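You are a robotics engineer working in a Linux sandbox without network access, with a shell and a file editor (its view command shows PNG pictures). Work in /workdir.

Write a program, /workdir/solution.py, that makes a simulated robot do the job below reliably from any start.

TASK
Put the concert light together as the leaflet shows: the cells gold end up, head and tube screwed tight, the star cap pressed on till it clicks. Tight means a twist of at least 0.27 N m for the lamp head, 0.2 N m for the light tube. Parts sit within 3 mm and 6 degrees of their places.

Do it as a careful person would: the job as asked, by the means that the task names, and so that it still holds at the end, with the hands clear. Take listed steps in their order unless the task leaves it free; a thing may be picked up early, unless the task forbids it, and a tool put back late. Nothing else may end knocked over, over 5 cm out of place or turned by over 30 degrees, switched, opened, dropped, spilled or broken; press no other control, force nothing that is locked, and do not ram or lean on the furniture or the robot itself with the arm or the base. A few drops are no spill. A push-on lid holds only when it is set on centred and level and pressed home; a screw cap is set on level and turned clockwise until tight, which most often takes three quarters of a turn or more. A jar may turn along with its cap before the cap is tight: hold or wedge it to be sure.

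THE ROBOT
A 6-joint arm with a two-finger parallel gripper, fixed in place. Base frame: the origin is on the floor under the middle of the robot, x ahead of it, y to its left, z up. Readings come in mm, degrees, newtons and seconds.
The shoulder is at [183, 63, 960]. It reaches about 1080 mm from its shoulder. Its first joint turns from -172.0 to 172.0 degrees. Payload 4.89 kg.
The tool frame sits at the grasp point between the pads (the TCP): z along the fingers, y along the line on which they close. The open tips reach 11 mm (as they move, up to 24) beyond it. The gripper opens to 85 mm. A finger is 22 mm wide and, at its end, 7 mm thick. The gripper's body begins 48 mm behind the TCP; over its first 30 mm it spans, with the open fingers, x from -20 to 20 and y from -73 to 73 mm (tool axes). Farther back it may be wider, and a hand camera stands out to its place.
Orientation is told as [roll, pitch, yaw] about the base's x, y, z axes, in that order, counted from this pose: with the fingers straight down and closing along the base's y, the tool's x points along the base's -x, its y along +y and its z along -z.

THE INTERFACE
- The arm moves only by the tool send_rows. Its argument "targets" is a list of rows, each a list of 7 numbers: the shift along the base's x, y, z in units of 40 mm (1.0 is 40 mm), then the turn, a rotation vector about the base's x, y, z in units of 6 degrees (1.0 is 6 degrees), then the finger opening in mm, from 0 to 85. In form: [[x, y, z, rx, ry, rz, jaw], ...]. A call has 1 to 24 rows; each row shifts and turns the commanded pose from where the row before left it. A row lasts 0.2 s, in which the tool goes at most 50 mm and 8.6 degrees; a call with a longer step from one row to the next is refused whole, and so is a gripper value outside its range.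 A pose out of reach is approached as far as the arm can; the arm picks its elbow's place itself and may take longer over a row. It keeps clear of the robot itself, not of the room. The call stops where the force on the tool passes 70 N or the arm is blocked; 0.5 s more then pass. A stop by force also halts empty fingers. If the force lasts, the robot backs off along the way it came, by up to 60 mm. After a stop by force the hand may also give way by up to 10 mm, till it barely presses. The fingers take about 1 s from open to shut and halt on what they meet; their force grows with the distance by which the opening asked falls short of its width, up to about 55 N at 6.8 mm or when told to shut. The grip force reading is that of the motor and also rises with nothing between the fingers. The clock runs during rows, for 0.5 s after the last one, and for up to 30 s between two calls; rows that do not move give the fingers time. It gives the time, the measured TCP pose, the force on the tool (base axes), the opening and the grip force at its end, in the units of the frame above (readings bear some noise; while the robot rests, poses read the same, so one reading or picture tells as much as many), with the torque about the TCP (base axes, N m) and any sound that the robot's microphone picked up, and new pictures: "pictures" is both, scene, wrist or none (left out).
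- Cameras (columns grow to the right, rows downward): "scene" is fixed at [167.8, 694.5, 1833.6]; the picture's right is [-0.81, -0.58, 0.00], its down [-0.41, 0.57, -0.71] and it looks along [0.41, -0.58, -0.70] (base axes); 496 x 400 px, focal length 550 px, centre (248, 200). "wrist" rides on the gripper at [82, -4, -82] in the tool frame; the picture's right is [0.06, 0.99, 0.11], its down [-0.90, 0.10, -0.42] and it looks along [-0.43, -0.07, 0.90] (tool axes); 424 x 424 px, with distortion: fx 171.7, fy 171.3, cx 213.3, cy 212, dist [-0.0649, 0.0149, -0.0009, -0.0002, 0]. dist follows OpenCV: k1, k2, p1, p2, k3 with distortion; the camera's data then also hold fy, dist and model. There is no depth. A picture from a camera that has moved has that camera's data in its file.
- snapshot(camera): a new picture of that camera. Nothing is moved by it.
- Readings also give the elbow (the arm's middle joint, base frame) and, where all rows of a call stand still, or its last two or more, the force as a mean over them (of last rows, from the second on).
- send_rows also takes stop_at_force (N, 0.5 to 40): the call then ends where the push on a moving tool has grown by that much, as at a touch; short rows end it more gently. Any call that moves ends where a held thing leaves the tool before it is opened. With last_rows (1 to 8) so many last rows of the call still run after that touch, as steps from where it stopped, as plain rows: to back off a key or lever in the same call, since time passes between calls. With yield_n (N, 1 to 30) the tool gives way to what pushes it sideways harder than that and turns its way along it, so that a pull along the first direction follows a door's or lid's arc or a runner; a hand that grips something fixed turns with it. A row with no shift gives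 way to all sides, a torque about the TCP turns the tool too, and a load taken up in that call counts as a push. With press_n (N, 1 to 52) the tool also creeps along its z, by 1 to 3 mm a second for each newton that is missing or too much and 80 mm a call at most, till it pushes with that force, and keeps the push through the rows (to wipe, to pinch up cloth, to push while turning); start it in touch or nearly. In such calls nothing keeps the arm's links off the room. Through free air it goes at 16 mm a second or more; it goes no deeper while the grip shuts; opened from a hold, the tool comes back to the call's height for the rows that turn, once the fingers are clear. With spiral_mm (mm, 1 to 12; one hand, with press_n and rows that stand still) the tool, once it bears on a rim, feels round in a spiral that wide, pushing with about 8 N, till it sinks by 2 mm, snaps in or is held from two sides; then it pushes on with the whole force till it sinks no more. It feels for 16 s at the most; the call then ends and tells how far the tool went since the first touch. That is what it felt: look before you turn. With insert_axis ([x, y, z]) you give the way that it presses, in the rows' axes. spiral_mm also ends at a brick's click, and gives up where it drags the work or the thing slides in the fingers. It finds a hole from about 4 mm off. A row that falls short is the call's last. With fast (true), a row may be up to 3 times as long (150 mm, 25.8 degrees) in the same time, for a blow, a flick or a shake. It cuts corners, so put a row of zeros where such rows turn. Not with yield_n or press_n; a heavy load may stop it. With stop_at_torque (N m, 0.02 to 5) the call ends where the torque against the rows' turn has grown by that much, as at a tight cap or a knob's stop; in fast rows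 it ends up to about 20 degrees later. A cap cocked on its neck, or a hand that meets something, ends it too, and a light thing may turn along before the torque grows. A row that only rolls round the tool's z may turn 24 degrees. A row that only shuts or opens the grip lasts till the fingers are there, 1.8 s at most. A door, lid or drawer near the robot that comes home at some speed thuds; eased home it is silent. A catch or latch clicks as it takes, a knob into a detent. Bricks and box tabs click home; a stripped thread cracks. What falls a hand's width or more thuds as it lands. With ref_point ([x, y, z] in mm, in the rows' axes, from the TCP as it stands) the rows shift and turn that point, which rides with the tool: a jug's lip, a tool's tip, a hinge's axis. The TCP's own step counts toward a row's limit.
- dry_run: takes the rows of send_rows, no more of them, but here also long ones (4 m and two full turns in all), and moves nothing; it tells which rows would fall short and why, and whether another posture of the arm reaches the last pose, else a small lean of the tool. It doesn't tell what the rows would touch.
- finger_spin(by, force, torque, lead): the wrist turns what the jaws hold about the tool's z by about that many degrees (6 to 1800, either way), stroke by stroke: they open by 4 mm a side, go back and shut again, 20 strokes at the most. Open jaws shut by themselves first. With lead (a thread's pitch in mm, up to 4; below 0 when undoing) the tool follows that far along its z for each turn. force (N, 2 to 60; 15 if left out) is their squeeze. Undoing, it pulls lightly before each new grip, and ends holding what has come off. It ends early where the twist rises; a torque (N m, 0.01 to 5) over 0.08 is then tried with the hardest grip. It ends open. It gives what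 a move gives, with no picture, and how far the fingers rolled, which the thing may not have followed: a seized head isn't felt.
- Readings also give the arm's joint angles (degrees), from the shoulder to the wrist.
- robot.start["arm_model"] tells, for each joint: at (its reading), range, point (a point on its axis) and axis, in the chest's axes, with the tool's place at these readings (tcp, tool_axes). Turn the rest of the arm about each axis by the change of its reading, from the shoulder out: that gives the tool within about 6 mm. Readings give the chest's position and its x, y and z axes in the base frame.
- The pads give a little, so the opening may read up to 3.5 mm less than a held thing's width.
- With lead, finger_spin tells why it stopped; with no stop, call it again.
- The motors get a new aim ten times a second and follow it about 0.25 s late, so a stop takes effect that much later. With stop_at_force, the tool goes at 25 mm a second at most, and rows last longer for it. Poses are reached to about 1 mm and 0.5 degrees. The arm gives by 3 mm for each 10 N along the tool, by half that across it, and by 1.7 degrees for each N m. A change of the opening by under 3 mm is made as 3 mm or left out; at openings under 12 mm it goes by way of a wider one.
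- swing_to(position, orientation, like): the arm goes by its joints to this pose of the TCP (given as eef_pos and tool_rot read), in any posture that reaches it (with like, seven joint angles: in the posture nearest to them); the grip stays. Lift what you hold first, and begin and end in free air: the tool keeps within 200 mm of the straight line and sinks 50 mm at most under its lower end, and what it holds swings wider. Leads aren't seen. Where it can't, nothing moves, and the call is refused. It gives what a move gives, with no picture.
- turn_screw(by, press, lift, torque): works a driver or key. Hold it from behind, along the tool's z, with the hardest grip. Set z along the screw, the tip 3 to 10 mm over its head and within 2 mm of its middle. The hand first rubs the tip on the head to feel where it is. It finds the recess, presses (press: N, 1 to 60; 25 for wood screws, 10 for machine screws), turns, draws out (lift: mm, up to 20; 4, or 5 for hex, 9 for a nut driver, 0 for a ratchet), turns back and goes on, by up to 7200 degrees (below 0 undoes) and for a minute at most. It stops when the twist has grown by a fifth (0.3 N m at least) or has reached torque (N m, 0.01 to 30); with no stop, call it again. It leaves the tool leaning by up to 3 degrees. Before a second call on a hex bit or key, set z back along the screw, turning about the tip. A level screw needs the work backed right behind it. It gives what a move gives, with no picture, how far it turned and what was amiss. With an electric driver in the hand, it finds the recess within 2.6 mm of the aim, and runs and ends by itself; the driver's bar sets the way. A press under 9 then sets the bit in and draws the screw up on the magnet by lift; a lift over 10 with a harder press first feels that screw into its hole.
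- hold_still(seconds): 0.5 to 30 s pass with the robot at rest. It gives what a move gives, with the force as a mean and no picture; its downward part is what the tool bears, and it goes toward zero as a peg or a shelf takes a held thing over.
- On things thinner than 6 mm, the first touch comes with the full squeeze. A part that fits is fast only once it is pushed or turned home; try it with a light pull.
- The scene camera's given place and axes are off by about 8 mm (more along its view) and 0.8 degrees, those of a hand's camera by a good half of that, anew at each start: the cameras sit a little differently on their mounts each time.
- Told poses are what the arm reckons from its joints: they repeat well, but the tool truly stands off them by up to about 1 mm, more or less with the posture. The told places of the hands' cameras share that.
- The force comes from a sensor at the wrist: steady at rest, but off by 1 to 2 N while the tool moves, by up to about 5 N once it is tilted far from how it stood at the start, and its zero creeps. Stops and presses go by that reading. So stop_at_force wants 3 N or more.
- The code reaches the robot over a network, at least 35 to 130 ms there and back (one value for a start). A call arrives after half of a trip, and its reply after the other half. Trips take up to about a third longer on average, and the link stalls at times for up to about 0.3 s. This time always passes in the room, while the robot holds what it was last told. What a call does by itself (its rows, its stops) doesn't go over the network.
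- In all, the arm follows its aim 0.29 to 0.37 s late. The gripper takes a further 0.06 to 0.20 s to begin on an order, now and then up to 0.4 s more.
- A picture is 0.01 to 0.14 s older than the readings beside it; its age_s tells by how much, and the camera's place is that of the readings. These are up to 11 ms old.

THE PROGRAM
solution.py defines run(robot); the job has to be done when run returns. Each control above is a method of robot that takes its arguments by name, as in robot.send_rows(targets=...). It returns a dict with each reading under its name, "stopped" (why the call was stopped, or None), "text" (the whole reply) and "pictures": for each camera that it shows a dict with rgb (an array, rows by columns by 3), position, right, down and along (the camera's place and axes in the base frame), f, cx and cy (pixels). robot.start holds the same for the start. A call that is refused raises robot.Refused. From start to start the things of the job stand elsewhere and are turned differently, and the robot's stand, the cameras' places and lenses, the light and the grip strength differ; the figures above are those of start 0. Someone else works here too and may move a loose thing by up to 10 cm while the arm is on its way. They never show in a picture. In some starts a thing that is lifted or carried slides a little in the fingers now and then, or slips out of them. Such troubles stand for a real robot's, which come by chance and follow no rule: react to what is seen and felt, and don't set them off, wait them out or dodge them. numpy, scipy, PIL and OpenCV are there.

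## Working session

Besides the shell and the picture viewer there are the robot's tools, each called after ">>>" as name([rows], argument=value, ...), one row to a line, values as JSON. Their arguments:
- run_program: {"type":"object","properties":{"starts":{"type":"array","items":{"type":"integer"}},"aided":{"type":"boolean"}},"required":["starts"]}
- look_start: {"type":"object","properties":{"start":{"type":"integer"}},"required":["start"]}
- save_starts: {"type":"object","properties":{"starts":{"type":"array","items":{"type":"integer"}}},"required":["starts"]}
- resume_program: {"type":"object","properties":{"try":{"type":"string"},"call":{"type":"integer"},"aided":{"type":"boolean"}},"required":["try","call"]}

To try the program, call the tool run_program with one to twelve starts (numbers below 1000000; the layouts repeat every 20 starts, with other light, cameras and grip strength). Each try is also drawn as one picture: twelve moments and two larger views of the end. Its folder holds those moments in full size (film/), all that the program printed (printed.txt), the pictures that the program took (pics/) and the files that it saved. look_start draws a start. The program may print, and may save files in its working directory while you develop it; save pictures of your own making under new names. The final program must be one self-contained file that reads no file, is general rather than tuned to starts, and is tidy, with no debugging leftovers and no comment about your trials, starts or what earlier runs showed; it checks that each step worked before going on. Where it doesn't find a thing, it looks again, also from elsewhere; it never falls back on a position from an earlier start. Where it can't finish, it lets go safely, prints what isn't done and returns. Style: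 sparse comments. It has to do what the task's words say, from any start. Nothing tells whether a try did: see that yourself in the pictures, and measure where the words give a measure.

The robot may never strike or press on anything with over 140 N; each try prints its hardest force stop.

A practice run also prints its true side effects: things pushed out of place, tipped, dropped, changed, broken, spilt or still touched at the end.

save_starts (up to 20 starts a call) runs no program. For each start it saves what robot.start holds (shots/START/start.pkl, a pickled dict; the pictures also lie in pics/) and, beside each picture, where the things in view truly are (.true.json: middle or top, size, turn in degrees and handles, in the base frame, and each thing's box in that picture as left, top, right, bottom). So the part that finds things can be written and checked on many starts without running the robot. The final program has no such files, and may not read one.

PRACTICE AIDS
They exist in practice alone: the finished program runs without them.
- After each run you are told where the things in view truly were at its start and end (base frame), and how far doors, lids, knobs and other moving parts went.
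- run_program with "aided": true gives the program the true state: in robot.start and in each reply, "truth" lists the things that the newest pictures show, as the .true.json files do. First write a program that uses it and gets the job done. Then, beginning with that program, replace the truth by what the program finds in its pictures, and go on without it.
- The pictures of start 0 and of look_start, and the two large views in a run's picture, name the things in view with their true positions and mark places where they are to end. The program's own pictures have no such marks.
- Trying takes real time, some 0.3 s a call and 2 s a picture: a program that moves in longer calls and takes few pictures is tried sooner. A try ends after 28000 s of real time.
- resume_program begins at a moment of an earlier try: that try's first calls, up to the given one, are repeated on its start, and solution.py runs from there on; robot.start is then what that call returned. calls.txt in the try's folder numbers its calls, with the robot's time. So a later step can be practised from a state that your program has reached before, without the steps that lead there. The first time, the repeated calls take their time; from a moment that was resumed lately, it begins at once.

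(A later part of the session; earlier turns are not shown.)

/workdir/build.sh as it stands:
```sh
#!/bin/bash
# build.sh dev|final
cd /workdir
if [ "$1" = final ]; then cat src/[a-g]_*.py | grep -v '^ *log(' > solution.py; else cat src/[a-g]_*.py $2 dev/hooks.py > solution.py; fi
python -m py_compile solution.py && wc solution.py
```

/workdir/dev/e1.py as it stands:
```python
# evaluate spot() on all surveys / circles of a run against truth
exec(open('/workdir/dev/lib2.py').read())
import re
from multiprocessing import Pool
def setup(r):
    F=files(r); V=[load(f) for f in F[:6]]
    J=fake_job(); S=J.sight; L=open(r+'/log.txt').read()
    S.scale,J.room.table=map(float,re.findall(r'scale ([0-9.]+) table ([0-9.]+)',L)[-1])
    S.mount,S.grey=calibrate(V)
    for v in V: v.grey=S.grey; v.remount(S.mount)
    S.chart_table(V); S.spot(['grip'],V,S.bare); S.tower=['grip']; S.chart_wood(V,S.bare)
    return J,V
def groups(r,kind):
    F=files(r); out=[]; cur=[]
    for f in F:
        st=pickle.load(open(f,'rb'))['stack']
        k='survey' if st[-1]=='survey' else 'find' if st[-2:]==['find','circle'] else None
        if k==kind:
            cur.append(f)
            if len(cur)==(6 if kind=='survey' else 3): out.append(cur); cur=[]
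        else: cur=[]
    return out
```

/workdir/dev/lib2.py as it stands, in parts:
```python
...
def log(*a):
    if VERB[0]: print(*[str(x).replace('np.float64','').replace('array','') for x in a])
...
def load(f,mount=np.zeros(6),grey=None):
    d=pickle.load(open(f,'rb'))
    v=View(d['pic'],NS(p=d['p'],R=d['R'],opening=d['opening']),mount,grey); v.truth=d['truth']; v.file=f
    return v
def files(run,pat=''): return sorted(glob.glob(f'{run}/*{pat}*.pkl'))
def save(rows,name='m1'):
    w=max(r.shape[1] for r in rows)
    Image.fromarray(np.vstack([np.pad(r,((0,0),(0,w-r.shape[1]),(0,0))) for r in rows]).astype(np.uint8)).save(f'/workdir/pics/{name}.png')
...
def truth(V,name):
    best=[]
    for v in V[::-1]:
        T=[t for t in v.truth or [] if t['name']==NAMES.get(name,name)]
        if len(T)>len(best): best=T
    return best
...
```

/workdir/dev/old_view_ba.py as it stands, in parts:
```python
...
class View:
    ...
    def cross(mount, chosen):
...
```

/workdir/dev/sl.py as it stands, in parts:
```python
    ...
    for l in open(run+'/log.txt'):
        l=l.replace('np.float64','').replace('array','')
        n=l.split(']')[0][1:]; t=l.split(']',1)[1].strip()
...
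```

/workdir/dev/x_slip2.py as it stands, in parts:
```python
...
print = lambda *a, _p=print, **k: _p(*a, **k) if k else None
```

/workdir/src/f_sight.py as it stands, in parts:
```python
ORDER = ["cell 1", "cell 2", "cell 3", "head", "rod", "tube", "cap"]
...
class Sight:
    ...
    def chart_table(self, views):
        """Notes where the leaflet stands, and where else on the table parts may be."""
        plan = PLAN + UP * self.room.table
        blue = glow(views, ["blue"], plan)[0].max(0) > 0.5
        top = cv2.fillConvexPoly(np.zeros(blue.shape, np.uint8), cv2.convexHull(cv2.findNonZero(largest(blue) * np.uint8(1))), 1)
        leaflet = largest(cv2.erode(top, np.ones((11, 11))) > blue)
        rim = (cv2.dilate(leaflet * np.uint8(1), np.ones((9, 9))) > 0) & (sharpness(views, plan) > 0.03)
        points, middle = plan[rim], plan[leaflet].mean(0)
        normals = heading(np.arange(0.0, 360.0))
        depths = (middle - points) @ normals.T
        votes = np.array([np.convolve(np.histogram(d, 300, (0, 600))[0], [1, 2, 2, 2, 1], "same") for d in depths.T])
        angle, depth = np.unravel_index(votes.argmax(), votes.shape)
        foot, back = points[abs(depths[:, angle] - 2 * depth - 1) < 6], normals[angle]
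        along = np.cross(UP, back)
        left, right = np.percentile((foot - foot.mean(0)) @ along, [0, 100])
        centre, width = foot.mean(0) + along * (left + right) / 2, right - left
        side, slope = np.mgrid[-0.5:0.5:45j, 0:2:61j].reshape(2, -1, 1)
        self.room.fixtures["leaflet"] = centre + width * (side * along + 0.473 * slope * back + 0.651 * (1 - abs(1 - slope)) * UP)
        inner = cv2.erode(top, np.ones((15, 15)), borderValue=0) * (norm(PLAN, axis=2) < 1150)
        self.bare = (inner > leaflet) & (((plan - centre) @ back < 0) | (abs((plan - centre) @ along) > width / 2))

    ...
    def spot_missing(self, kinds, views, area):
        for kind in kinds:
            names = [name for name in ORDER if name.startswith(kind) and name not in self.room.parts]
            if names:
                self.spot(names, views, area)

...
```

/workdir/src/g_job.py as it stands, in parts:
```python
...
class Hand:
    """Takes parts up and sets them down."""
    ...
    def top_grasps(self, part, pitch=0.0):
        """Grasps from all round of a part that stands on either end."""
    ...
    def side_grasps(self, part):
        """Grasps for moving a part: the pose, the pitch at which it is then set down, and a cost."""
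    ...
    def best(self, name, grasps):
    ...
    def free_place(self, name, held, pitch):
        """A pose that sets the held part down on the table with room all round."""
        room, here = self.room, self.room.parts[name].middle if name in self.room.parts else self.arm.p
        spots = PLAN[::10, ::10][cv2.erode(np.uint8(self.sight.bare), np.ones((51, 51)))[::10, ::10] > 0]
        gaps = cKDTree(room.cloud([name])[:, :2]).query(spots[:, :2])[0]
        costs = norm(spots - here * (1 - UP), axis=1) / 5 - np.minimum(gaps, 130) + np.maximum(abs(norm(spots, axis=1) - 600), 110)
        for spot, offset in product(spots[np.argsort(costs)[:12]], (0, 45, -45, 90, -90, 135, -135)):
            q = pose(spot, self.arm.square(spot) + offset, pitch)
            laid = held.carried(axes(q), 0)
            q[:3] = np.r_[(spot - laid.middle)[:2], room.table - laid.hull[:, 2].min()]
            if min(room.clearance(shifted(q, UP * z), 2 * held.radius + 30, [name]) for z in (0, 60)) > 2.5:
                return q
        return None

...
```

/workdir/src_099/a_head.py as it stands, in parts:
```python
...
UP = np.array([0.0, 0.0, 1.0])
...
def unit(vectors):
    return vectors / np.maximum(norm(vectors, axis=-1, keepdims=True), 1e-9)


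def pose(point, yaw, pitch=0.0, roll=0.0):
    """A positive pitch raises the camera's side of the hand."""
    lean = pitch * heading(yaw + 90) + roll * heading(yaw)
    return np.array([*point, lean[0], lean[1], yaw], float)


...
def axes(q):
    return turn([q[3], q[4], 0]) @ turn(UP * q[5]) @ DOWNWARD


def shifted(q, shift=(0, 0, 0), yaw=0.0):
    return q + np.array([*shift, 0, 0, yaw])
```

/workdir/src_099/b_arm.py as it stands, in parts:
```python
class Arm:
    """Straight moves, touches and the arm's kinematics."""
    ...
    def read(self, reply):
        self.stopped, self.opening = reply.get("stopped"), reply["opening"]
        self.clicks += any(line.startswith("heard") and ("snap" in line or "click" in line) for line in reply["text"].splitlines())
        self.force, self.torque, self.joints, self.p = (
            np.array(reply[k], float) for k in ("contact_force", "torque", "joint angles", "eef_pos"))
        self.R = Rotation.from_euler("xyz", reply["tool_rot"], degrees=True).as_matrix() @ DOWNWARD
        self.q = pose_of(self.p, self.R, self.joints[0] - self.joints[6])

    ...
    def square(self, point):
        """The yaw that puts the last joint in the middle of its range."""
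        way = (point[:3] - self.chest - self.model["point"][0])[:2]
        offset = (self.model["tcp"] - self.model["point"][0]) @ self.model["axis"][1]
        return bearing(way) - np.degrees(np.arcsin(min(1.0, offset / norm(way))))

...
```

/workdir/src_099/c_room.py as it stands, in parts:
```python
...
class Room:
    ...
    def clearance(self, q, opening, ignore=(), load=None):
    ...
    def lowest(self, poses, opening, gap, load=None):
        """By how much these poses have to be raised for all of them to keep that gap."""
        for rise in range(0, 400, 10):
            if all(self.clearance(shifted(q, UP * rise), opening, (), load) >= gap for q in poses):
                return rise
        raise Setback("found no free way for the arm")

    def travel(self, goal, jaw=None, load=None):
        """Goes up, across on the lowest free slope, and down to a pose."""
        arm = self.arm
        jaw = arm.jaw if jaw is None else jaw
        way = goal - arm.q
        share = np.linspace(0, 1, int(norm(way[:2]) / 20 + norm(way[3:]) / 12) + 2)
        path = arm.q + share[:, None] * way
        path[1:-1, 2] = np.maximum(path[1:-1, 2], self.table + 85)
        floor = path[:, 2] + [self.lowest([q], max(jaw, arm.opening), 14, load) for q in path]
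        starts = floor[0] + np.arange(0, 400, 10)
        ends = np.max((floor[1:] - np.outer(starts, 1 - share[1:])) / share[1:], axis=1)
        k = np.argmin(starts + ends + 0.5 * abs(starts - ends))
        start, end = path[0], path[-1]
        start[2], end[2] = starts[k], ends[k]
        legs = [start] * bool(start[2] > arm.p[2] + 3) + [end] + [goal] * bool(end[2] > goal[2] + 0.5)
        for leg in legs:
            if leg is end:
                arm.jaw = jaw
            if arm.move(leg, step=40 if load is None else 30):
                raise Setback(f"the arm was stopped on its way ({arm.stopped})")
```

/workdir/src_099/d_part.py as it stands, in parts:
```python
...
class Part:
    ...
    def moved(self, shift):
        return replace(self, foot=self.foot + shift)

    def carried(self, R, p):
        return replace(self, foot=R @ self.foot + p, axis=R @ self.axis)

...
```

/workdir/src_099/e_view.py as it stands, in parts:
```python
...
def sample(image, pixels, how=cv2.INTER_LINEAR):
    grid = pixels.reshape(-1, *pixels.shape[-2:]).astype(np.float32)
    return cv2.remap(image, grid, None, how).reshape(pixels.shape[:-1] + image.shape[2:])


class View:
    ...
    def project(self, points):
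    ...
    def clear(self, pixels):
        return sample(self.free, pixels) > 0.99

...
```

```bash
cd /workdir && awk -F'[][]' '$2>=250 && $2<=295' runs/103_start13/log.txt | cut -c1-220 | grep -v spot; awk '$1>=270 && $1<=292' runs/103_start13/moves.txt | cut -c1-170; echo; awk -F'[][]' '$2>=182 && $2<=260' runs/103_start109/log.txt | sed 's/np.float64//g; s/array//g' | cut -c1-230
```

```text
[265] found cell 3 err [ 0.4 -1.2  0.9] tilt 90
[265] rearrange cell 3 [511.02 103.04 796.33 -34.45 -16.04 -65.04] 29.390851063829786 52 [589.01 430.01 791.97 -24.22  46.01  27.76]
[269]    still [ 0.4   0.52 -0.31] 0.59 [0.73]
[272]    still [ 0.51  0.31 -0.4 ] 0.57 [0.62]
[273]    gripped cell 3 9.6 of 9.4 [-19.98   0.22  42.74] [ 0.79 -0.   -0.61]
[279]    set down -0.5749379131217438 [0.1 0.1 0.9] stopped in row 12: the force on the tool changed by as much as was asked; the commanded pose now lies on the row's line, as far along as the tool got
[281] SETBACK found no free way for the arm
[283] SETBACK found no free way for the arm
[285] SETBACK found no free way for the arm
[287] SETBACK found no free way for the arm
[288] RESULT cell 3 False [([512.0, 141.0, 774.0], 0), ([568.0, 420.0, 770.0], 0)]
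[288] SETBACK before slip found no free way for the arm
[288] SETBACK forced
270 recover.ready.pick.move.follow 452.1 [511.1, 102.9, 796.3] [-0.2, -37.9, -65.1] F [0.6, 1.3, 2.4] T [0.04, 0.15, -0.09] o 29.6 
271 recover.ready.pick.still_there 453.1 [511.1, 102.8, 796.3] [-0.2, -37.9, -65.1] F [0.6, 1.2, 2.2] T [0.02, 0.14, -0.08] o 29.6 
273 recover.ready.pick.grip 455.5 [511.1, 102.8, 796.3] [-0.2, -37.9, -65.1] F [0.5, 1.2, 2.3] T [0.03, 0.14, -0.09] o 9.6 
274 recover.ready.pick.lift 457.3 [511.3, 102.9, 826.0] [-0.1, -37.9, -65.1] F [0.4, 1.2, 1.3] T [-0.04, 0.11, -0.06] o 9.6 
275 recover.ready.set_down.travel.move.follow 458.5 [511.0, 102.8, 836.2] [-0.1, -37.9, -65.1] F [0.3, 1.4, 1.3] T [-0.04, 0.09, -0.07] o 9.6 
276 recover.ready.set_down.travel.move.follow 463.5 [589.6, 431.2, 834.2] [0.3, 51.8, 28.0] F [2.1, 3.3, -0.9] T [-0.39, 0.32, 0.35] o 9.6 
277 recover.ready.set_down.travel.move.follow 464.7 [588.1, 430.3, 813.3] [0.2, 52.0, 27.9] F [2.1, 3.4, -1.0] T [-0.39, 0.35, 0.37] o 9.6 
278 recover.ready.set_down.feel 465.8 [588.1, 430.3, 813.6] [0.2, 52.0, 27.9] F [2.1, 3.5, -0.9] T [-0.39, 0.32, 0.39] o 9.6 
279 recover.ready.set_down.lower 468.8 [588.2, 430.1, 791.4] [0.2, 52.1, 27.9] F [2.2, 3.6, 0.0] T [-0.42, 0.31, 0.37] o 9.6 ['stopped in row 12: the force on the tool ch
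280 recover.ready.set_down.release.grip 470.1 [588.2, 430.1, 791.4] [0.2, 52.0, 27.9] F [2.1, 3.7, -0.7] T [-0.44, 0.31, 0.4] o 39.2 
281 recover.ready.set_down.move.follow 471.3 [603.6, 437.7, 805.1] [0.2, 51.9, 27.9] F [2.4, 3.4, -0.9] T [-0.42, 0.37, 0.33] o 39.2 ['out of reach, approached as far as 
282 withdraw.grip 472.7 [603.4, 437.4, 805.0] [0.2, 52.0, 27.9] F [2.5, 3.5, -0.9] T [-0.43, 0.37, 0.35] o 51.2 
283 withdraw.lift 474.5 [601.8, 436.4, 838.2] [0.3, 51.5, 27.9] F [2.0, 3.8, -1.3] T [-0.48, 0.36, 0.39] o 51.2 ['out of reach, approached as far as the arm can: row 5 (r
284 withdraw.grip 476.1 [601.8, 436.5, 838.1] [0.3, 51.5, 27.9] F [1.8, 3.9, -1.3] T [-0.48, 0.34, 0.43] o 63.2 
285 withdraw.lift 477.7 [600.1, 434.8, 862.4] [0.3, 51.2, 27.9] F [1.9, 3.7, -1.0] T [-0.45, 0.32, 0.38] o 63.2 ['out of reach, approached as far as the arm can: row 4 (r
286 withdraw.grip 479.1 [600.0, 434.8, 862.4] [0.3, 51.2, 27.9] F [1.9, 3.4, -1.0] T [-0.43, 0.32, 0.36] o 75.2 
287 withdraw.lift 480.5 [598.2, 433.3, 878.5] [0.3, 51.1, 27.9] F [2.2, 3.8, -1.3] T [-0.47, 0.38, 0.39] o 75.2 ['out of reach, approached as far as the arm can: row 3 (r
289 withdraw.grip 482.5 [598.2, 433.4, 878.4] [0.3, 51.1, 27.9] F [2.2, 3.6, -0.8] T [-0.43, 0.34, 0.38] o 85.1 
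290 withdraw.lift 483.9 [596.8, 431.8, 894.7] [0.4, 50.7, 28.0] F [1.8, 3.5, -0.6] T [-0.4, 0.27, 0.37] o 85.1 ['out of reach, approached as far as the arm can: row 3 (ro
291 recover.ready.find.circle.travel.move.follow 488.4 [536.9, 31.7, 891.9] [-0.1, 0.0, 107.2] F [-0.3, 0.4, 0.6] T [-0.04, -0.04, 0.02] o 85.1 
292 recover.ready.find.circle 489.4 [537.0, 31.8, 891.9] [-0.1, 0.1, 107.2] F [-0.4, 0.4, 0.4] T [-0.04, -0.05, 0.02] o 85.1 

[182]     heard: thud
[182] SLIP cell 3 [546.82 174.66 788.92] from [538.13 197.91 772.06]
[182] SETBACK forced
[193]    spot ['cell 3'] [((1.41), ([541.7, 186.6, 779.8]), ([0., 0., 1.])), ((0.85), ([543. , 187. , 762.4]), ([0., 0., 1.]))]
[193] found cell 3 err [-0.3  0.6 -0.2] tilt 0
[193] rearrange cell 3 [541.34 189.79 810.26 -11.93  -1.28 -83.87] 29.756170212765966 -12 [507.25 418.38 789.01   6.08 -10.35  30.44]
[199]    still [-0.29 -0.03  0.06] 0.24 [-0.04]
[199] SETBACK the cell 3 has moved
[210]    spot ['cell 3'] [((1.28), ([532. , 183.2, 779.8]), ([0., 0., 1.])), ((0.86), ([531.8, 183.7, 762.4]), ([0., 0., 1.]))]
[210] found cell 3 err [-1.   0.2 -0.2] tilt 0
[210] rearrange cell 3 [530.12 185.8  810.26  -9.73  -7.03 -54.14] 29.756170212765966 -12 [537.21 418.45 789.01   5.83 -10.49  29.05]
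[215]    still [ 1.36 -1.52 -0.3 ] 0.32 [-0.02]
[215] SETBACK the cell 3 has moved
[226]    spot ['cell 3'] [((1.33), ([536.3, 191.4, 779.8]), ([0., 0., 1.])), ((0.87), ([536.1, 191.7, 762.4]), ([0., 0., 1.]))]
[226] found cell 3 err [-0.7  0.4 -0.2] tilt 0
[226] DONE recover cell 3
[227] RESULT cell 3 True [([523.0, 280.0, 763.0], 0), ([528.0, 242.0, 763.0], 0), ([537.0, 191.0, 780.0], 0)]
[236]    spot ['rod'] [((0.95), ([532. , 165.4, 787.5]), ([0., 0., 1.])), ((0.78), ([530.2, 167.8, 804.9]), ([0., 0., 1.]))]
[245]    spot ['rod'] [((1.09), ([527.9, 167.7, 787.5]), ([0., 0., 1.])), ((0.81), ([528.7, 168.1, 804.9]), ([0., 0., 1.]))]
[245] found rod err [-5.1  2.7 -0.5] tilt 9
[248]    still [ 2.63  1.08 -0.01] 0.27 [0.61]
[251]    still [ 1.85  0.07 -0.01] 0.29 [0.49]
[252]    gripped rod 15.2 of 14.9 [ 0.27  0.06 92.04] [-0. -0. -1.]
[257] SLIP rod [528.73 163.99 772.55] from [527.12 167.23 770.77]
[257] SETBACK forced
```

```bash
cd /workdir && python - <<'EOF'
import glob,pickle,numpy as np
for run,n in (('103_start7','leaflet'),('103_start109','cell holder')):
    last=None
    for f in sorted(glob.glob(f'runs/{run}/*.pkl')):
        r=pickle.load(open(f,'rb'))
        for t in r['truth'] or []:
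            if t['name']==n:
                if last is None or np.linalg.norm(np.subtract(t['centre'],last[0]))>1.5: print(run,last and last[1],r['call'],t['centre'],t['yaw'],r['stack'])
                last=(t['centre'],r['call'])
EOF
```

```text
103_start7 None 3 [670.0, -450.0, 888.0] -105.0 ['prepare', 'survey']
103_start7 414 417 [668.0, -471.0, 888.0] -107.0 ['recover', 'ready', 'find', 'survey']
103_start7 524 527 [667.0, -486.0, 888.0] -108.0 ['recover', 'ready', 'find', 'survey']
103_start109 None 9 [534.0, 218.0, 748.0] -79.0 ['prepare', 'survey']
103_start109 193 199 [527.0, 214.0, 748.0] -83.0 ['recover', 'ready', 'pick', 'still_there']
103_start109 210 215 [531.0, 223.0, 748.0] -83.0 ['recover', 'ready', 'pick', 'still_there']
103_start109 251 262 [524.0, 229.0, 748.0] -86.0 ['recover', 'ready', 'find', 'circle']
```

```bash
cd /workdir && awk '($1>=405 && $1<=420)||($1>=520 && $1<=528)' runs/103_start7/moves.txt | cut -c1-190; echo; awk '($1>=194 && $1<=202)' runs/103_start109/moves.txt | cut -c1-190; cat > dev/e8.py <<'EOF'
exec(open('dev/e1.py').read())
J, V = setup('runs/103_start7'); L = J.room.fixtures['leaflet']
print('model', L.min(0), L.max(0), L.mean(0), 'table', J.room.table)
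print(truth(V, 'leaflet'))
EOF
OMP_NUM_THREADS=1 python dev/e8.py; ls runs/103_start7/film
```

```text
406 recover.ready.find.survey.travel.move.follow 634.9 [526.1, 83.7, 997.4] [0.2, -0.2, -0.1] F [0.4, -0.9, -0.4] T [0.13, 0.08, -0.02] o 85.0 
407 recover.ready.find.survey 635.9 [526.1, 83.5, 997.5] [0.3, -0.2, -0.1] F [0.2, -0.9, -0.5] T [0.11, 0.04, -0.02] o 85.0 
409 recover.ready.find.survey.travel.move.follow 638.3 [776.6, 83.0, 996.1] [0.1, 0.2, -0.1] F [0.0, 0.0, 0.8] T [-0.01, 0.02, 0.0] o 85.0 
410 recover.ready.find.survey 639.2 [776.5, 82.9, 996.3] [0.2, 0.1, -0.1] F [-0.2, 0.0, 0.8] T [-0.02, -0.01, -0.01] o 85.0 
412 recover.ready.find.survey.travel.move.follow 641.6 [777.4, -188.0, 1027.4] [-0.2, 0.0, 0.4] F [-0.1, -0.5, -0.3] T [0.06, 0.0, 0.0] o 85.0 
413 recover.ready.find.survey 642.5 [777.4, -187.8, 1027.5] [-0.2, 0.0, 0.4] F [-0.3, -0.3, -0.1] T [0.04, -0.01, -0.01] o 85.0 
415 recover.ready.find.survey.travel.move.follow 645.0 [727.2, -457.2, 1066.6] [-0.1, 0.0, 0.0] F [-0.1, -0.3, -0.3] T [0.04, 0.01, -0.01] o 85.0 
416 recover.ready.find.survey 645.9 [727.3, -457.0, 1066.7] [-0.1, 0.0, 0.0] F [-0.1, 0.0, -0.4] T [-0.01, 0.02, -0.02] o 85.0 
418 recover.ready.find.survey.circle.travel.move.follow 649.7 [386.4, -196.0, 886.8] [0.1, 0.1, 68.3] F [1.2, -0.6, -1.1] T [0.09, 0.18, -0.01] o 85.0 
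419 recover.ready.find.survey.circle 650.6 [386.6, -196.1, 886.9] [0.2, 0.1, 68.3] F [1.5, -0.8, -0.9] T [0.12, 0.22, -0.01] o 85.0 
520 recover.ready.find.survey 797.6 [776.8, 117.7, 996.8] [0.0, -0.2, -0.3] F [0.0, -0.4, 0.8] T [0.05, 0.04, -0.03] o 85.0 
522 recover.ready.find.survey.travel.move.follow 800.0 [776.8, -153.4, 997.3] [-0.3, 0.2, 0.2] F [0.8, 0.2, 0.4] T [-0.04, 0.14, -0.02] o 85.0 
523 recover.ready.find.survey 800.9 [776.8, -153.3, 997.5] [-0.4, 0.2, 0.3] F [0.7, 0.4, 0.3] T [-0.06, 0.13, -0.02] o 85.0 
525 recover.ready.find.survey.travel.move.follow 803.3 [727.0, -423.4, 1046.6] [0.2, 0.0, -0.1] F [0.8, 0.7, -0.1] T [-0.09, 0.14, -0.03] o 85.0 
526 recover.ready.find.survey 804.2 [727.0, -423.3, 1046.8] [0.2, 0.0, -0.1] F [0.7, 0.4, -0.2] T [-0.06, 0.13, -0.02] o 85.0 
528 recover.ready.find.survey.circle.travel.move.follow 807.8 [387.4, -193.7, 887.1] [0.0, -0.1, 68.5] F [1.0, -0.3, 0.2] T [0.05, 0.15, -0.02] o 85.0 

194 recover.ready.pick.travel.move.follow 311.8 [545.0, 175.2, 849.7] [0.0, 0.1, 124.7] F [-0.7, 0.6, -0.4] T [-0.09, -0.1, -0.01] o 85.2 
195 recover.ready.pick.travel.move.follow 317.3 [543.0, 187.4, 854.6] [-5.0, -8.9, -53.8] F [0.0, 0.4, -0.3] T [-0.06, -0.01, 0.01] o 29.6 
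196 recover.ready.pick.travel.move.follow 319.0 [542.7, 189.1, 855.8] [0.1, -11.7, -83.7] F [-0.1, 0.4, -0.4] T [-0.08, -0.03, 0.02] o 29.6 
197 recover.ready.pick.travel.move.follow 320.1 [541.3, 190.4, 833.9] [-0.1, -12.4, -83.6] F [-1.2, 0.6, 0.1] T [-0.11, -0.18, 0.05] o 29.6 
198 recover.ready.pick.still_there 321.0 [541.4, 190.3, 834.0] [-0.1, -12.4, -83.7] F [-1.6, 0.3, 0.2] T [-0.05, -0.23, 0.06] o 29.6 
200 withdraw.grip 322.5 [541.3, 190.3, 834.0] [-0.1, -12.4, -83.6] F [-1.3, 0.5, 0.5] T [-0.08, -0.19, 0.05] o 41.6 
201 withdraw.lift 324.6 [541.0, 190.2, 883.6] [-0.1, -12.4, -83.7] F [-0.2, 0.0, 0.1] T [-0.02, -0.03, 0.01] o 41.6 
202 recover.ready.find.circle.travel.move.follow 326.7 [541.7, 186.4, 861.4] [0.2, 0.1, -114.0] F [-0.6, 0.5, -0.6] T [-0.08, -0.1, 0.01] o 85.2 
model [ 511.92 -758.81  747.  ] [1047.82 -205.45 1044.53] [ 779.87 -482.13  893.33] table 747.0
[{'name': 'leaflet', 'centre': [670.0, -450.0, 888.0], 'size': [447.0, 205.0, 282.0], 'yaw': -105.0, 'tilt': 0, 'foot_top_z': [746.0, 1029.0]}]
00_0s.png
01_39s.png
02_88s.png
03_124s.png
04_203s.png
05_271s.png
06_417s.png
07_582s.png
08_721s.png
09_842s.png
10_1039s.png
11_1133s.png
```

View /workdir/runs/103_start7/film.png

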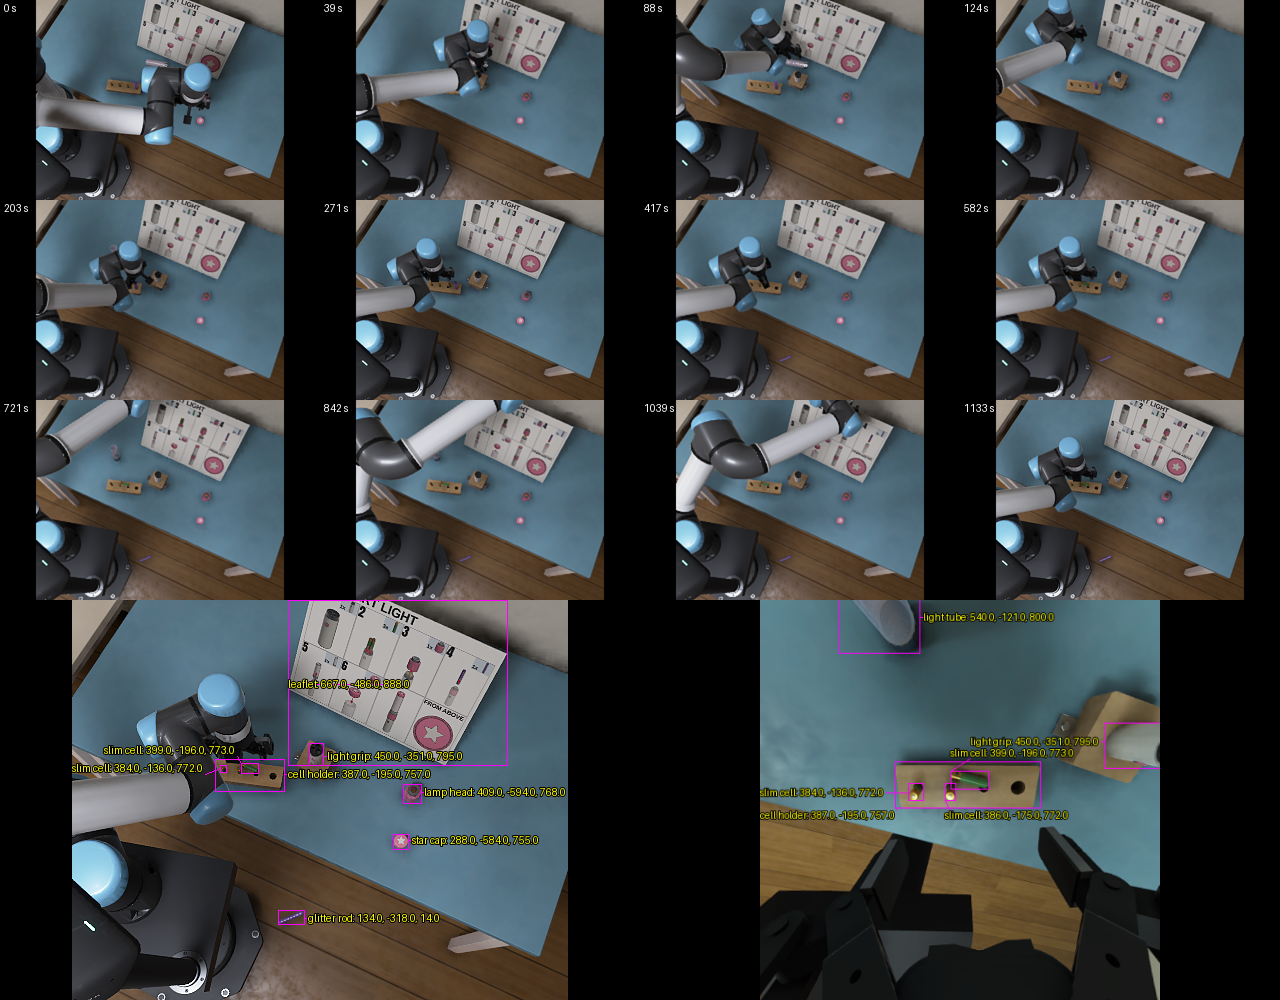

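```bash
cd /workdir && cat > dev/e8.py <<'EOF'
exec(open('dev/e1.py').read())
r='runs/103_start7'
J, V = setup(r); L = J.room.fixtures['leaflet']; S=J.sight
ims=[]
for f in files(r):
    c=pickle.load(open(f,'rb'))['call']
    if c in (411,414,417,521,524,527):
        v=load(f,S.mount,S.grey); im=(255*(v.rgb/255)**.7).astype(np.uint8)
        G=L.reshape(45,61,3); P=np.r_[G[0],G[-1],G[:,0],G[:,30],G[:,-1]]
        for x,y in v.project(P).round().astype(int):
            if 0<=x<423 and 0<=y<423: im[y:y+2,x:x+2]=[255,255,0]
        ims.append(im); print(c, v.p, v.eye, truth([v],'leaflet'))
save([np.hstack(ims[:3]),np.hstack(ims[3:])])
EOF
OMP_NUM_THREADS=1 python dev/e8.py
```

```text
411 [776.5  82.9 996.3] [ 705.2    83.09 1076.21] []
414 [ 777.4 -187.8 1027.5] [ 705.97 -187.73 1107.3 ] [{'name': 'leaflet', 'centre': [671.0, -450.0, 888.0], 'size': [447.0, 205.0, 282.0], 'yaw': -105.0, 'tilt': 0, 'foot_top_z': [746.0, 1029.0]}]
417 [ 727.3 -457.  1066.7] [ 655.5  -456.59 1146.41] [{'name': 'leaflet', 'centre': [668.0, -471.0, 888.0], 'size': [447.0, 205.0, 282.0], 'yaw': -107.0, 'tilt': 0, 'foot_top_z': [746.0, 1029.0]}]
521 [776.8 117.7 996.8] [ 704.91  118.27 1076.64] []
524 [ 776.8 -153.3  997.5] [ 705.69 -152.65 1077.67] [{'name': 'leaflet', 'centre': [668.0, -471.0, 888.0], 'size': [447.0, 205.0, 282.0], 'yaw': -107.0, 'tilt': 0, 'foot_top_z': [746.0, 1029.0]}]
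527 [ 727.  -423.3 1046.8] [ 655.3  -422.81 1126.22] [{'name': 'leaflet', 'centre': [667.0, -486.0, 888.0], 'size': [447.0, 205.0, 282.0], 'yaw': -108.0, 'tilt': 0, 'foot_top_z': [746.0, 1029.0]}]
```

View /workdir/pics/m1.png

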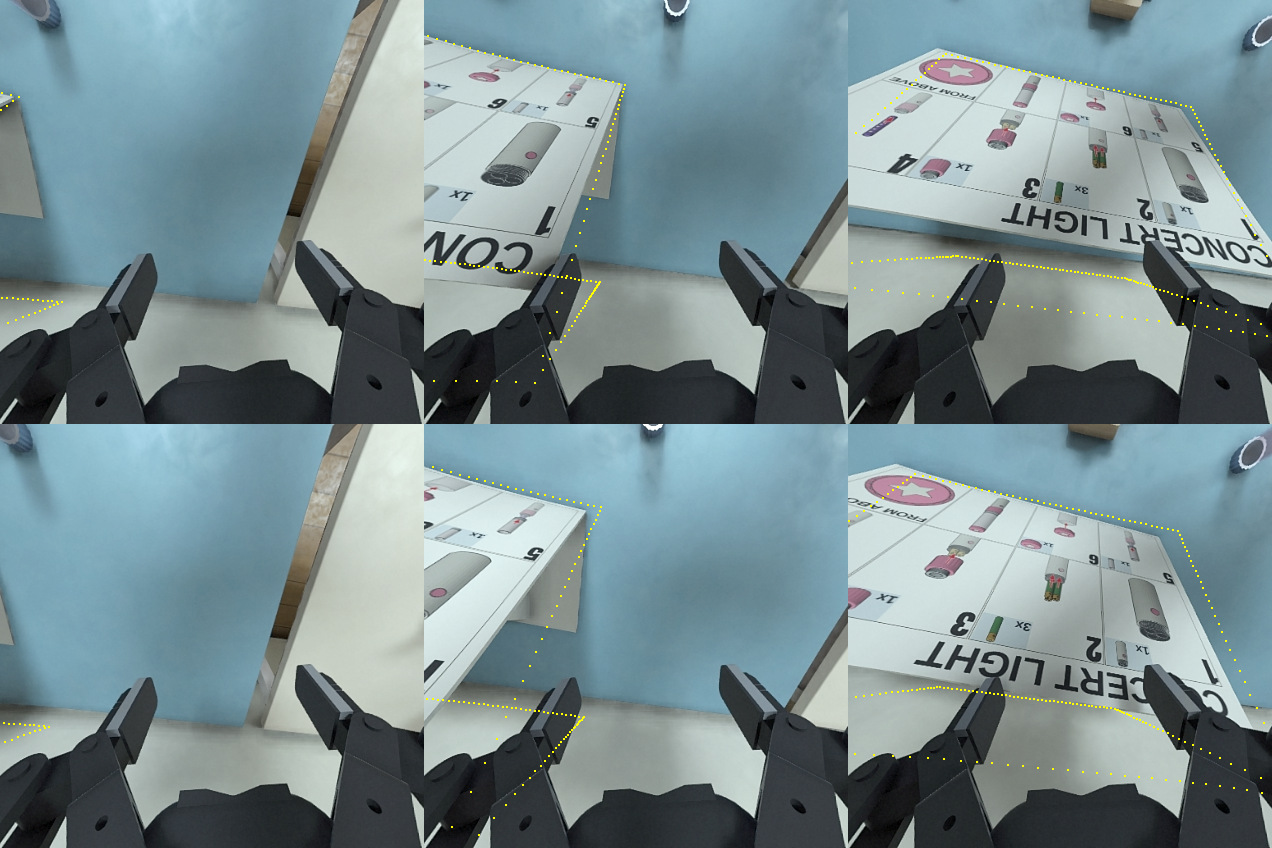

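```bash
cd /workdir && cat > dev/e9.py <<'EOF'
exec(open('dev/e1.py').read())
runs={}
for r in sorted(glob.glob('runs/09[5-9]*')+glob.glob('runs/101*')):
    runs[int(r.split('start')[1])%20]=r
def one(k):
    r=runs[k]; J,V=setup(r); S=J.sight; t=truth(V,'leaflet')[0]
    G=J.room.fixtures['leaflet'].reshape(45,61,3); a,b=G[0,0],G[-1,0]; w=norm(a-b); along=(b-a)/w; back=np.cross(along,UP); c=(a+b)/2
    res=[]
    for lean in range(10,50):
        up=back*np.sin(np.radians(lean))+UP*np.cos(np.radians(lean))
        s,h=np.mgrid[-0.47:0.47:150j,0.02:0.6:100j]
        P=c+w*(s[...,None]*along+h[...,None]*up)
        px=[v.project(P) for v in V]; seen=np.array([v.clear(p)&((v.eye-c)@np.cross(along,up)*np.sign(np.cross(along,up)[2])>60) for v,p in zip(V,px)])
        I=np.array([np.log(sample(v.smooth,p).mean(2)+5) for v,p in zip(V,px)])
        I=np.array([i-cv2.GaussianBlur(i,(0,0),4) for i in I])*np.array([cv2.erode(np.uint8(s_),np.ones((9,9))) for s_ in seen])
        res.append(((I.sum(0)**2-(I**2).sum(0)).sum()/(I**2).sum(),lean))
    q,lean=max(res)
    return k,t['size'],round(w),lean,round(q,2),'len/w',round(t['size'][2]/np.cos(np.radians(lean))/t['size'][0],3),'d/w',round(t['size'][1]/t['size'][0],3),'h/w',round(t['size'][2]/t['size'][0],3),'grip gap',round((c-J.room.parts['grip'].foot)@back)
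with Pool(8) as p:
    for x in p.map(one,sorted(runs)): print(*x)
EOF
OMP_NUM_THREADS=1 python dev/e9.py
```

```text
/workdir/dev/e9.py:16: RuntimeWarning: invalid value encountered in scalar divide
  res.append(((I.sum(0)**2-(I**2).sum(0)).sum()/(I**2).sum(),lean))
/workdir/dev/e9.py:16: RuntimeWarning: invalid value encountered in scalar divide
  res.append(((I.sum(0)**2-(I**2).sum(0)).sum()/(I**2).sum(),lean))
/workdir/dev/e9.py:16: RuntimeWarning: invalid value encountered in scalar divide
  res.append(((I.sum(0)**2-(I**2).sum(0)).sum()/(I**2).sum(),lean))
/workdir/dev/e9.py:16: RuntimeWarning: invalid value encountered in scalar divide
  res.append(((I.sum(0)**2-(I**2).sum(0)).sum()/(I**2).sum(),lean))
/workdir/dev/e9.py:16: RuntimeWarning: invalid value encountered in scalar divide
  res.append(((I.sum(0)**2-(I**2).sum(0)).sum()/(I**2).sum(),lean))
/workdir/dev/e9.py:16: RuntimeWarning: invalid value encountered in scalar divide
  res.append(((I.sum(0)**2-(I**2).sum(0)).sum()/(I**2).sum(),lean))
/workdir/dev/e9.py:16: RuntimeWarning: invalid value encountered in scalar divide
  res.append(((I.sum(0)**2-(I**2).sum(0)).sum()/(I**2).sum(),lean))
/workdir/dev/e9.py:16: RuntimeWarning: invalid value encountered in scalar divide
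  res.append(((I.sum(0)**2-(I**2).sum(0)).sum()/(I**2).sum(),lean))
multiprocessing.pool.RemoteTraceback: 
"""
Traceback (most recent call last):
  File "/workdir/dev/e9.py", line 6, in one
    r=runs[k]; J,V=setup(r); S=J.sight; t=truth(V,'leaflet')[0]
                                          ~~~~~~~~~~~~~~~~~~^^^
IndexError: list index out of range
"""

The above exception was the direct cause of the following exception:

Traceback (most recent call last):
  File "/workdir/dev/e9.py", line 20, in <module>
    for x in p.map(one,sorted(runs)): print(*x)
             ~~~~~^^^^^^^^^^^^^^^^^^
IndexError: list index out of range
```

```bash
cd /workdir && python - <<'EOF'
s=open('dev/e9.py').read()
s=s.replace("J,V=setup(r); S=J.sight; t=","J,V=setup(r); S=J.sight; V=[load(f,S.mount,S.grey) for f in files(r)[:40]]; t=")
s=s.replace("back=np.cross(along,UP)","back=unit((G[0,30]-a)*(1-UP))").replace("/(I**2).sum(),lean","/((I**2).sum()+1e-6),lean")
open('dev/e9.py','w').write(s)
EOF
OMP_NUM_THREADS=1 python dev/e9.py 2>&1 | tail -22
```

```text
0 [398.0, 182.0, 251.0] 404 27 2.23 len/w 0.708 d/w 0.457 h/w 0.631 grip gap 224
1 [393.0, 180.0, 248.0] 403 30 3.44 len/w 0.729 d/w 0.458 h/w 0.631 grip gap 192
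2 [400.0, 183.0, 252.0] 408 29 3.19 len/w 0.72 d/w 0.458 h/w 0.63 grip gap 110
3 [410.0, 188.0, 259.0] 424 30 1.82 len/w 0.729 d/w 0.459 h/w 0.632 grip gap 226
4 [438.0, 201.0, 277.0] 440 28 3.49 len/w 0.716 d/w 0.459 h/w 0.632 grip gap 189
5 [389.0, 178.0, 246.0] 399 31 0.85 len/w 0.738 d/w 0.458 h/w 0.632 grip gap 235
6 [389.0, 178.0, 246.0] 395 28 1.73 len/w 0.716 d/w 0.458 h/w 0.632 grip gap 183
7 [447.0, 205.0, 282.0] 457 28 4.24 len/w 0.715 d/w 0.459 h/w 0.631 grip gap 135
8 [398.0, 183.0, 252.0] 407 29 4.85 len/w 0.724 d/w 0.46 h/w 0.633 grip gap 178
9 [418.0, 192.0, 264.0] 431 27 3.29 len/w 0.709 d/w 0.459 h/w 0.632 grip gap 65
10 [447.0, 205.0, 283.0] 463 29 3.42 len/w 0.724 d/w 0.459 h/w 0.633 grip gap 68
11 [400.0, 183.0, 253.0] 411 26 2.55 len/w 0.704 d/w 0.458 h/w 0.632 grip gap 167
12 [395.0, 181.0, 249.0] 405 29 8.36 len/w 0.721 d/w 0.458 h/w 0.63 grip gap 75
13 [451.0, 207.0, 285.0] 463 29 6.65 len/w 0.723 d/w 0.459 h/w 0.632 grip gap 94
14 [418.0, 192.0, 264.0] 431 29 7.07 len/w 0.722 d/w 0.459 h/w 0.632 grip gap 74
15 [454.0, 208.0, 287.0] 460 29 3.8 len/w 0.723 d/w 0.458 h/w 0.632 grip gap 175
16 [417.0, 191.0, 264.0] 433 28 4.57 len/w 0.717 d/w 0.458 h/w 0.633 grip gap 139
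17 [419.0, 192.0, 265.0] 435 30 6.02 len/w 0.73 d/w 0.458 h/w 0.632 grip gap 165
18 [446.0, 205.0, 282.0] 456 27 3.13 len/w 0.71 d/w 0.46 h/w 0.632 grip gap 205
19 [434.0, 199.0, 274.0] 451 29 7.4 len/w 0.722 d/w 0.459 h/w 0.631 grip gap 125
```

```bash
cd /workdir && (OMP_NUM_THREADS=1 timeout 250 python dev/e5.py 2>&1 | tail -14 | cut -c1-200); python - <<'EOF'
def sub(p, a, b):
    s = open(p).read(); assert s.count(a) == 1, (p, a); open(p, 'w').write(s.replace(a, b))
sub('src/f_sight.py', '''        self.room.fixtures["leaflet"] = centre + width * (side * along + 0.473 * slope * back + 0.651 * (1 - abs(1 - slope)) * UP)
''', '''        tent = side * along + 0.345 * slope * back + 0.64 * (1 - abs(1 - slope)) * UP
        self.room.fixtures["leaflet"] = centre + width * tent
''')
sub('src/c_room.py', '''        floor = path[:, 2] + [self.lowest([q], max(jaw, arm.opening), 14, load) for q in path]
''', '''        openings = [arm.opening] if jaw == arm.jaw else [arm.opening, (arm.opening + jaw) / 2, jaw]
        floor = path[:, 2] + [max(self.lowest([q], opening, 14, load) for opening in openings) for q in path]
''')
sub('src/g_job.py', '''            if min(room.clearance(shifted(q, UP * z), 2 * held.radius + 30, [name]) for z in (0, 60)) > 2.5:
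''', '''            ways = (0 * UP, 60 * UP, 70 * (UP - axes(q)[:, 2]))
            if min(room.clearance(shifted(q, way), 2 * held.radius + 30, [name]) for way in ways) > 2.5:
''')
EOF
echo ---; OMP_NUM_THREADS=1 timeout 250 python dev/e5.py 2>&1 | tail -14 | cut -c1-200
```

```text
---
```

```bash
cd /workdir && cat dev/e3.py | head -30; OMP_NUM_THREADS=1 timeout 500 python dev/e3.py '101*' 2>&1 | tail -16 | cut -c1-200
```

```text
exec(open('/workdir/dev/e1.py').read())
def judge(p,V,kind):
    T=truth(V,kind)
    if not T: return ''
    if p is None: return 'MISSING'
    t=min(T,key=lambda t:norm(t['centre']-p.middle)); e=p.middle-t['centre']
    tilt=np.degrees(np.arccos(p.axis[2]))
    if norm(e)>6.5 or (abs(tilt-t['tilt'])>20 and kind!='rod') or (p.lying and kind=='tube' and p.axis@heading(t['yaw']-90.)<.98 and 0): return f"BAD {e.round()} tilt {tilt:.0f}/{t['tilt']}"
    return ''
def one(r):
    J,_=setup(r); S=J.sight; out=r[5:]
    for k,g in enumerate(groups(r,'survey')[:7]):
        V=[load(f,S.mount,S.grey) for f in g]
        for n in ORDER: J.room.parts.pop(n,None)
        t=time.time()
        S.chart_wood(V,S.bare); S.spot_missing(("head","tube","cap","rod","cell"),V,S.bare)
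        out+=f' #{k}({time.time()-t:.0f}s)'
        for n in ORDER:
            j=judge(J.room.parts.get(n),V,n.split()[0])
            if j: out+=f' {n} {j};'
    return out
R=sorted(sum([glob.glob('runs/'+a) for a in sys.argv[1:]],[]))
if __name__=='__main__':
  with Pool(2) as P:
    for l in P.imap(one,R): print(l,flush=True)
101_start212 #0(5s)
101_start213 #0(5s)
101_start214 #0(5s)
101_start215 #0(5s) head BAD [1. 4. 0.] tilt 180/0;
101_start216 #0(5s) cell 1 MISSING; cell 2 MISSING; cell 3 MISSING;
101_start217 #0(5s)
101_start218 #0(5s)
101_start219 #0(5s)
101_start232 #0(6s)
101_start234 #0(5s)
101_start236 #0(6s)
101_start238 #0(5s)
```

```bash
cd /workdir && nproc && cat > dev/e10.py <<'EOF'
exec(open('dev/e1.py').read())
runs={}
for r in sorted(glob.glob('runs/09[5-9]*')+glob.glob('runs/101*')):
    runs[int(r.split('start')[1])%20]=r
def one(k):
    r=runs[k]; J,V=setup(r); S,H,room,arm=J.sight,J.hand,J.room,J.arm
    S.spot_missing(("head","tube","cap","rod","cell"),V,S.bare)
    out=[k]
    for n in ORDER:
        p=room.parts.get(n)
        if p is None: out.append(f'{n}:?'); continue
        if p.lying:
            o=H.best(n,H.side_grasps(p)); q,j,pitch=o[0]
            pl=H.free_place(n,p.moved(-q[:3]).carried(axes(q).T,0),pitch)
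            out.append(f'{n}:{len(o)} gap {room.clearance(q,j,[n]):.0f} pitch {pitch} -> {None if pl is None else pl[:2].round()}')
        else: out.append(f'{n}:{len(H.best(n,H.top_grasps(replace(p,foot=p.foot if p.upright else p.top,axis=UP))))}')
    g=room.parts['grip']; room.fixtures.pop('wood')
    for z in (26,130):
        out.append(round(min(room.clearance(pose(g.top+UP*z,arm.square(g.top)+a),54,list(room.parts)) for a in range(-150,151,10))))
    return out
with Pool(2) as p:
    for x in p.imap(one,sorted(runs)): print(*x,flush=True)
EOF
OMP_NUM_THREADS=1 timeout 560 python dev/e10.py 2>&1 | tail -22
```

```text
2
0 cell 1:32 cell 2:39 cell 3:20 head:36 rod:42 tube:220 gap 17 pitch -55 -> [589. 120.] cap:0 60 60
1 cell 1:35 cell 2:24 cell 3:38 head:42 rod:42 tube:214 gap 33 pitch -45 -> [ 505. -502.] cap:42 60 60
2 cell 1:33 cell 2:37 cell 3:? head:42 rod:42 tube:171 gap 33 pitch -45 -> [ 445. -412.] cap:42 60 60
3 cell 1:42 cell 2:? cell 3:? head:42 rod:42 tube:56 gap 40 pitch 15 -> [666.  59.] cap:42 60 60
4 cell 1:39 cell 2:42 cell 3:24 head:16 rod:42 tube:300 gap 34 pitch -45 -> [ 416. -501.] cap:38 60 60
5 cell 1:34 cell 2:? cell 3:? head:42 rod:42 tube:162 gap 16 pitch -45 -> [ 615. -259.] cap:42 60 60
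6 cell 1:33 cell 2:37 cell 3:24 head:36 rod:42 tube:300 gap 33 pitch -45 -> [ 505. -472.] cap:36 60 60
7 cell 1:30 cell 2:36 cell 3:20 head:42 rod:42 tube:121 gap 14 pitch -45 -> [ 529. -114.] cap:42 60 60
8 cell 1:36 cell 2:18 cell 3:28 head:36 rod:42 tube:144 gap 37 pitch 15 -> [ 574. -394.] cap:30 60 60
9 cell 1:20 cell 2:38 cell 3:32 head:42 rod:42 tube:129 gap 17 pitch -55 -> [ 523. -110.] cap:42 43 60
10 cell 1:? cell 2:? cell 3:? head:42 rod:42 tube:258 gap 29 pitch -45 -> [ 504. -293.] cap:42 44 60
11 cell 1:37 cell 2:32 cell 3:24 head:42 rod:42 tube:268 gap 18 pitch -45 -> [ 593. -264.] cap:42 60 60
12 cell 1:38 cell 2:30 cell 3:22 head:22 rod:42 tube:144 gap 17 pitch -55 -> [ 558. -434.] cap:42 52 60
13 cell 1:37 cell 2:36 cell 3:24 head:28 rod:42 tube:262 gap 18 pitch -45 -> [ 563. -293.] cap:42 60 60
14 cell 1:39 cell 2:35 cell 3:24 head:42 rod:42 tube:184 gap 33 pitch -45 -> [ 533. -293.] cap:42 52 60
15 cell 1:35 cell 2:27 cell 3:18 head:42 rod:42 tube:166 gap 33 pitch -45 -> [ 505. -472.] cap:42 60 60
16 cell 1:37 cell 2:39 cell 3:24 head:42 rod:42 tube:288 gap 21 pitch -45 -> [ 623. -324.] cap:36 60 60
17 cell 1:36 cell 2:39 cell 3:24 head:32 rod:42 tube:198 gap 34 pitch -45 -> [ 592. -175.] cap:36 60 60
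18 cell 1:22 cell 2:35 cell 3:41 head:42 rod:42 tube:276 gap 34 pitch -45 -> [ 564. -353.] cap:36 60 60
19 cell 1:31 cell 2:24 cell 3:39 head:42 rod:42 tube:43 gap 11 pitch -45 -> [671. 120.] cap:42 60 60
```

```bash
cd /workdir && cat > dev/x_slip3.py <<'EOF'


_S = {'left': None, 'rng': None, 'done': set()}
_pick, _send, _recheck, _lower = Hand.pick, Arm.send, Hand.recheck, Arm.lower


def pick(self, name, q, jaw):
    if _S['rng'] is None:
        _S['rng'] = np.random.default_rng(int(self.arm.robot.start['pictures']['wrist']['f'] * 100))
    _S['left'], _S['hand'], _S['name'] = None, self, name
    if name not in _S['done'] and _S['rng'].random() < 0.5:
        _S['left'] = int(_S['rng'].integers(5, 24))
    _pick(self, name, q, jaw)


def send(self, steps, **options):
    if _S['left'] is None or not _S['hand'].held or options:
        return _send(self, steps, **options)
    if len(steps) < _S['left']:
        _S['left'] -= len(steps)
        return _send(self, steps, **options)
    k, _S['left'] = _S['left'], None
    _S['done'].add(_S['name'])
    rows = [[float(v) for v in (*np.divide(s[:3], 40), *np.divide(s[3:], 6), self.jaw + 14 * (i >= k - 2))] for i, s in enumerate(steps[:k])]
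    self.read(self.robot.send_rows(targets=rows))
    _send(self, [np.zeros(6)])
    log('SLIP', _S['name'], self.p)
    self.stopped = 'forced'
    return self.stopped


def recheck(self):
    _S['left'] = None
    _recheck(self)


def lower(self, *a, **k):
    _S['left'] = None
    return _lower(self, *a, **k)


Hand.pick, Arm.send, Hand.recheck, Arm.lower = pick, send, recheck, lower
print = lambda *a, _p=print, **k: _p(*a, **k) if k or 'forced' not in str(a) else None
EOF
./build.sh dev dev/x_slip3.py
```

```text
 1316  8166 66408 solution.py
```

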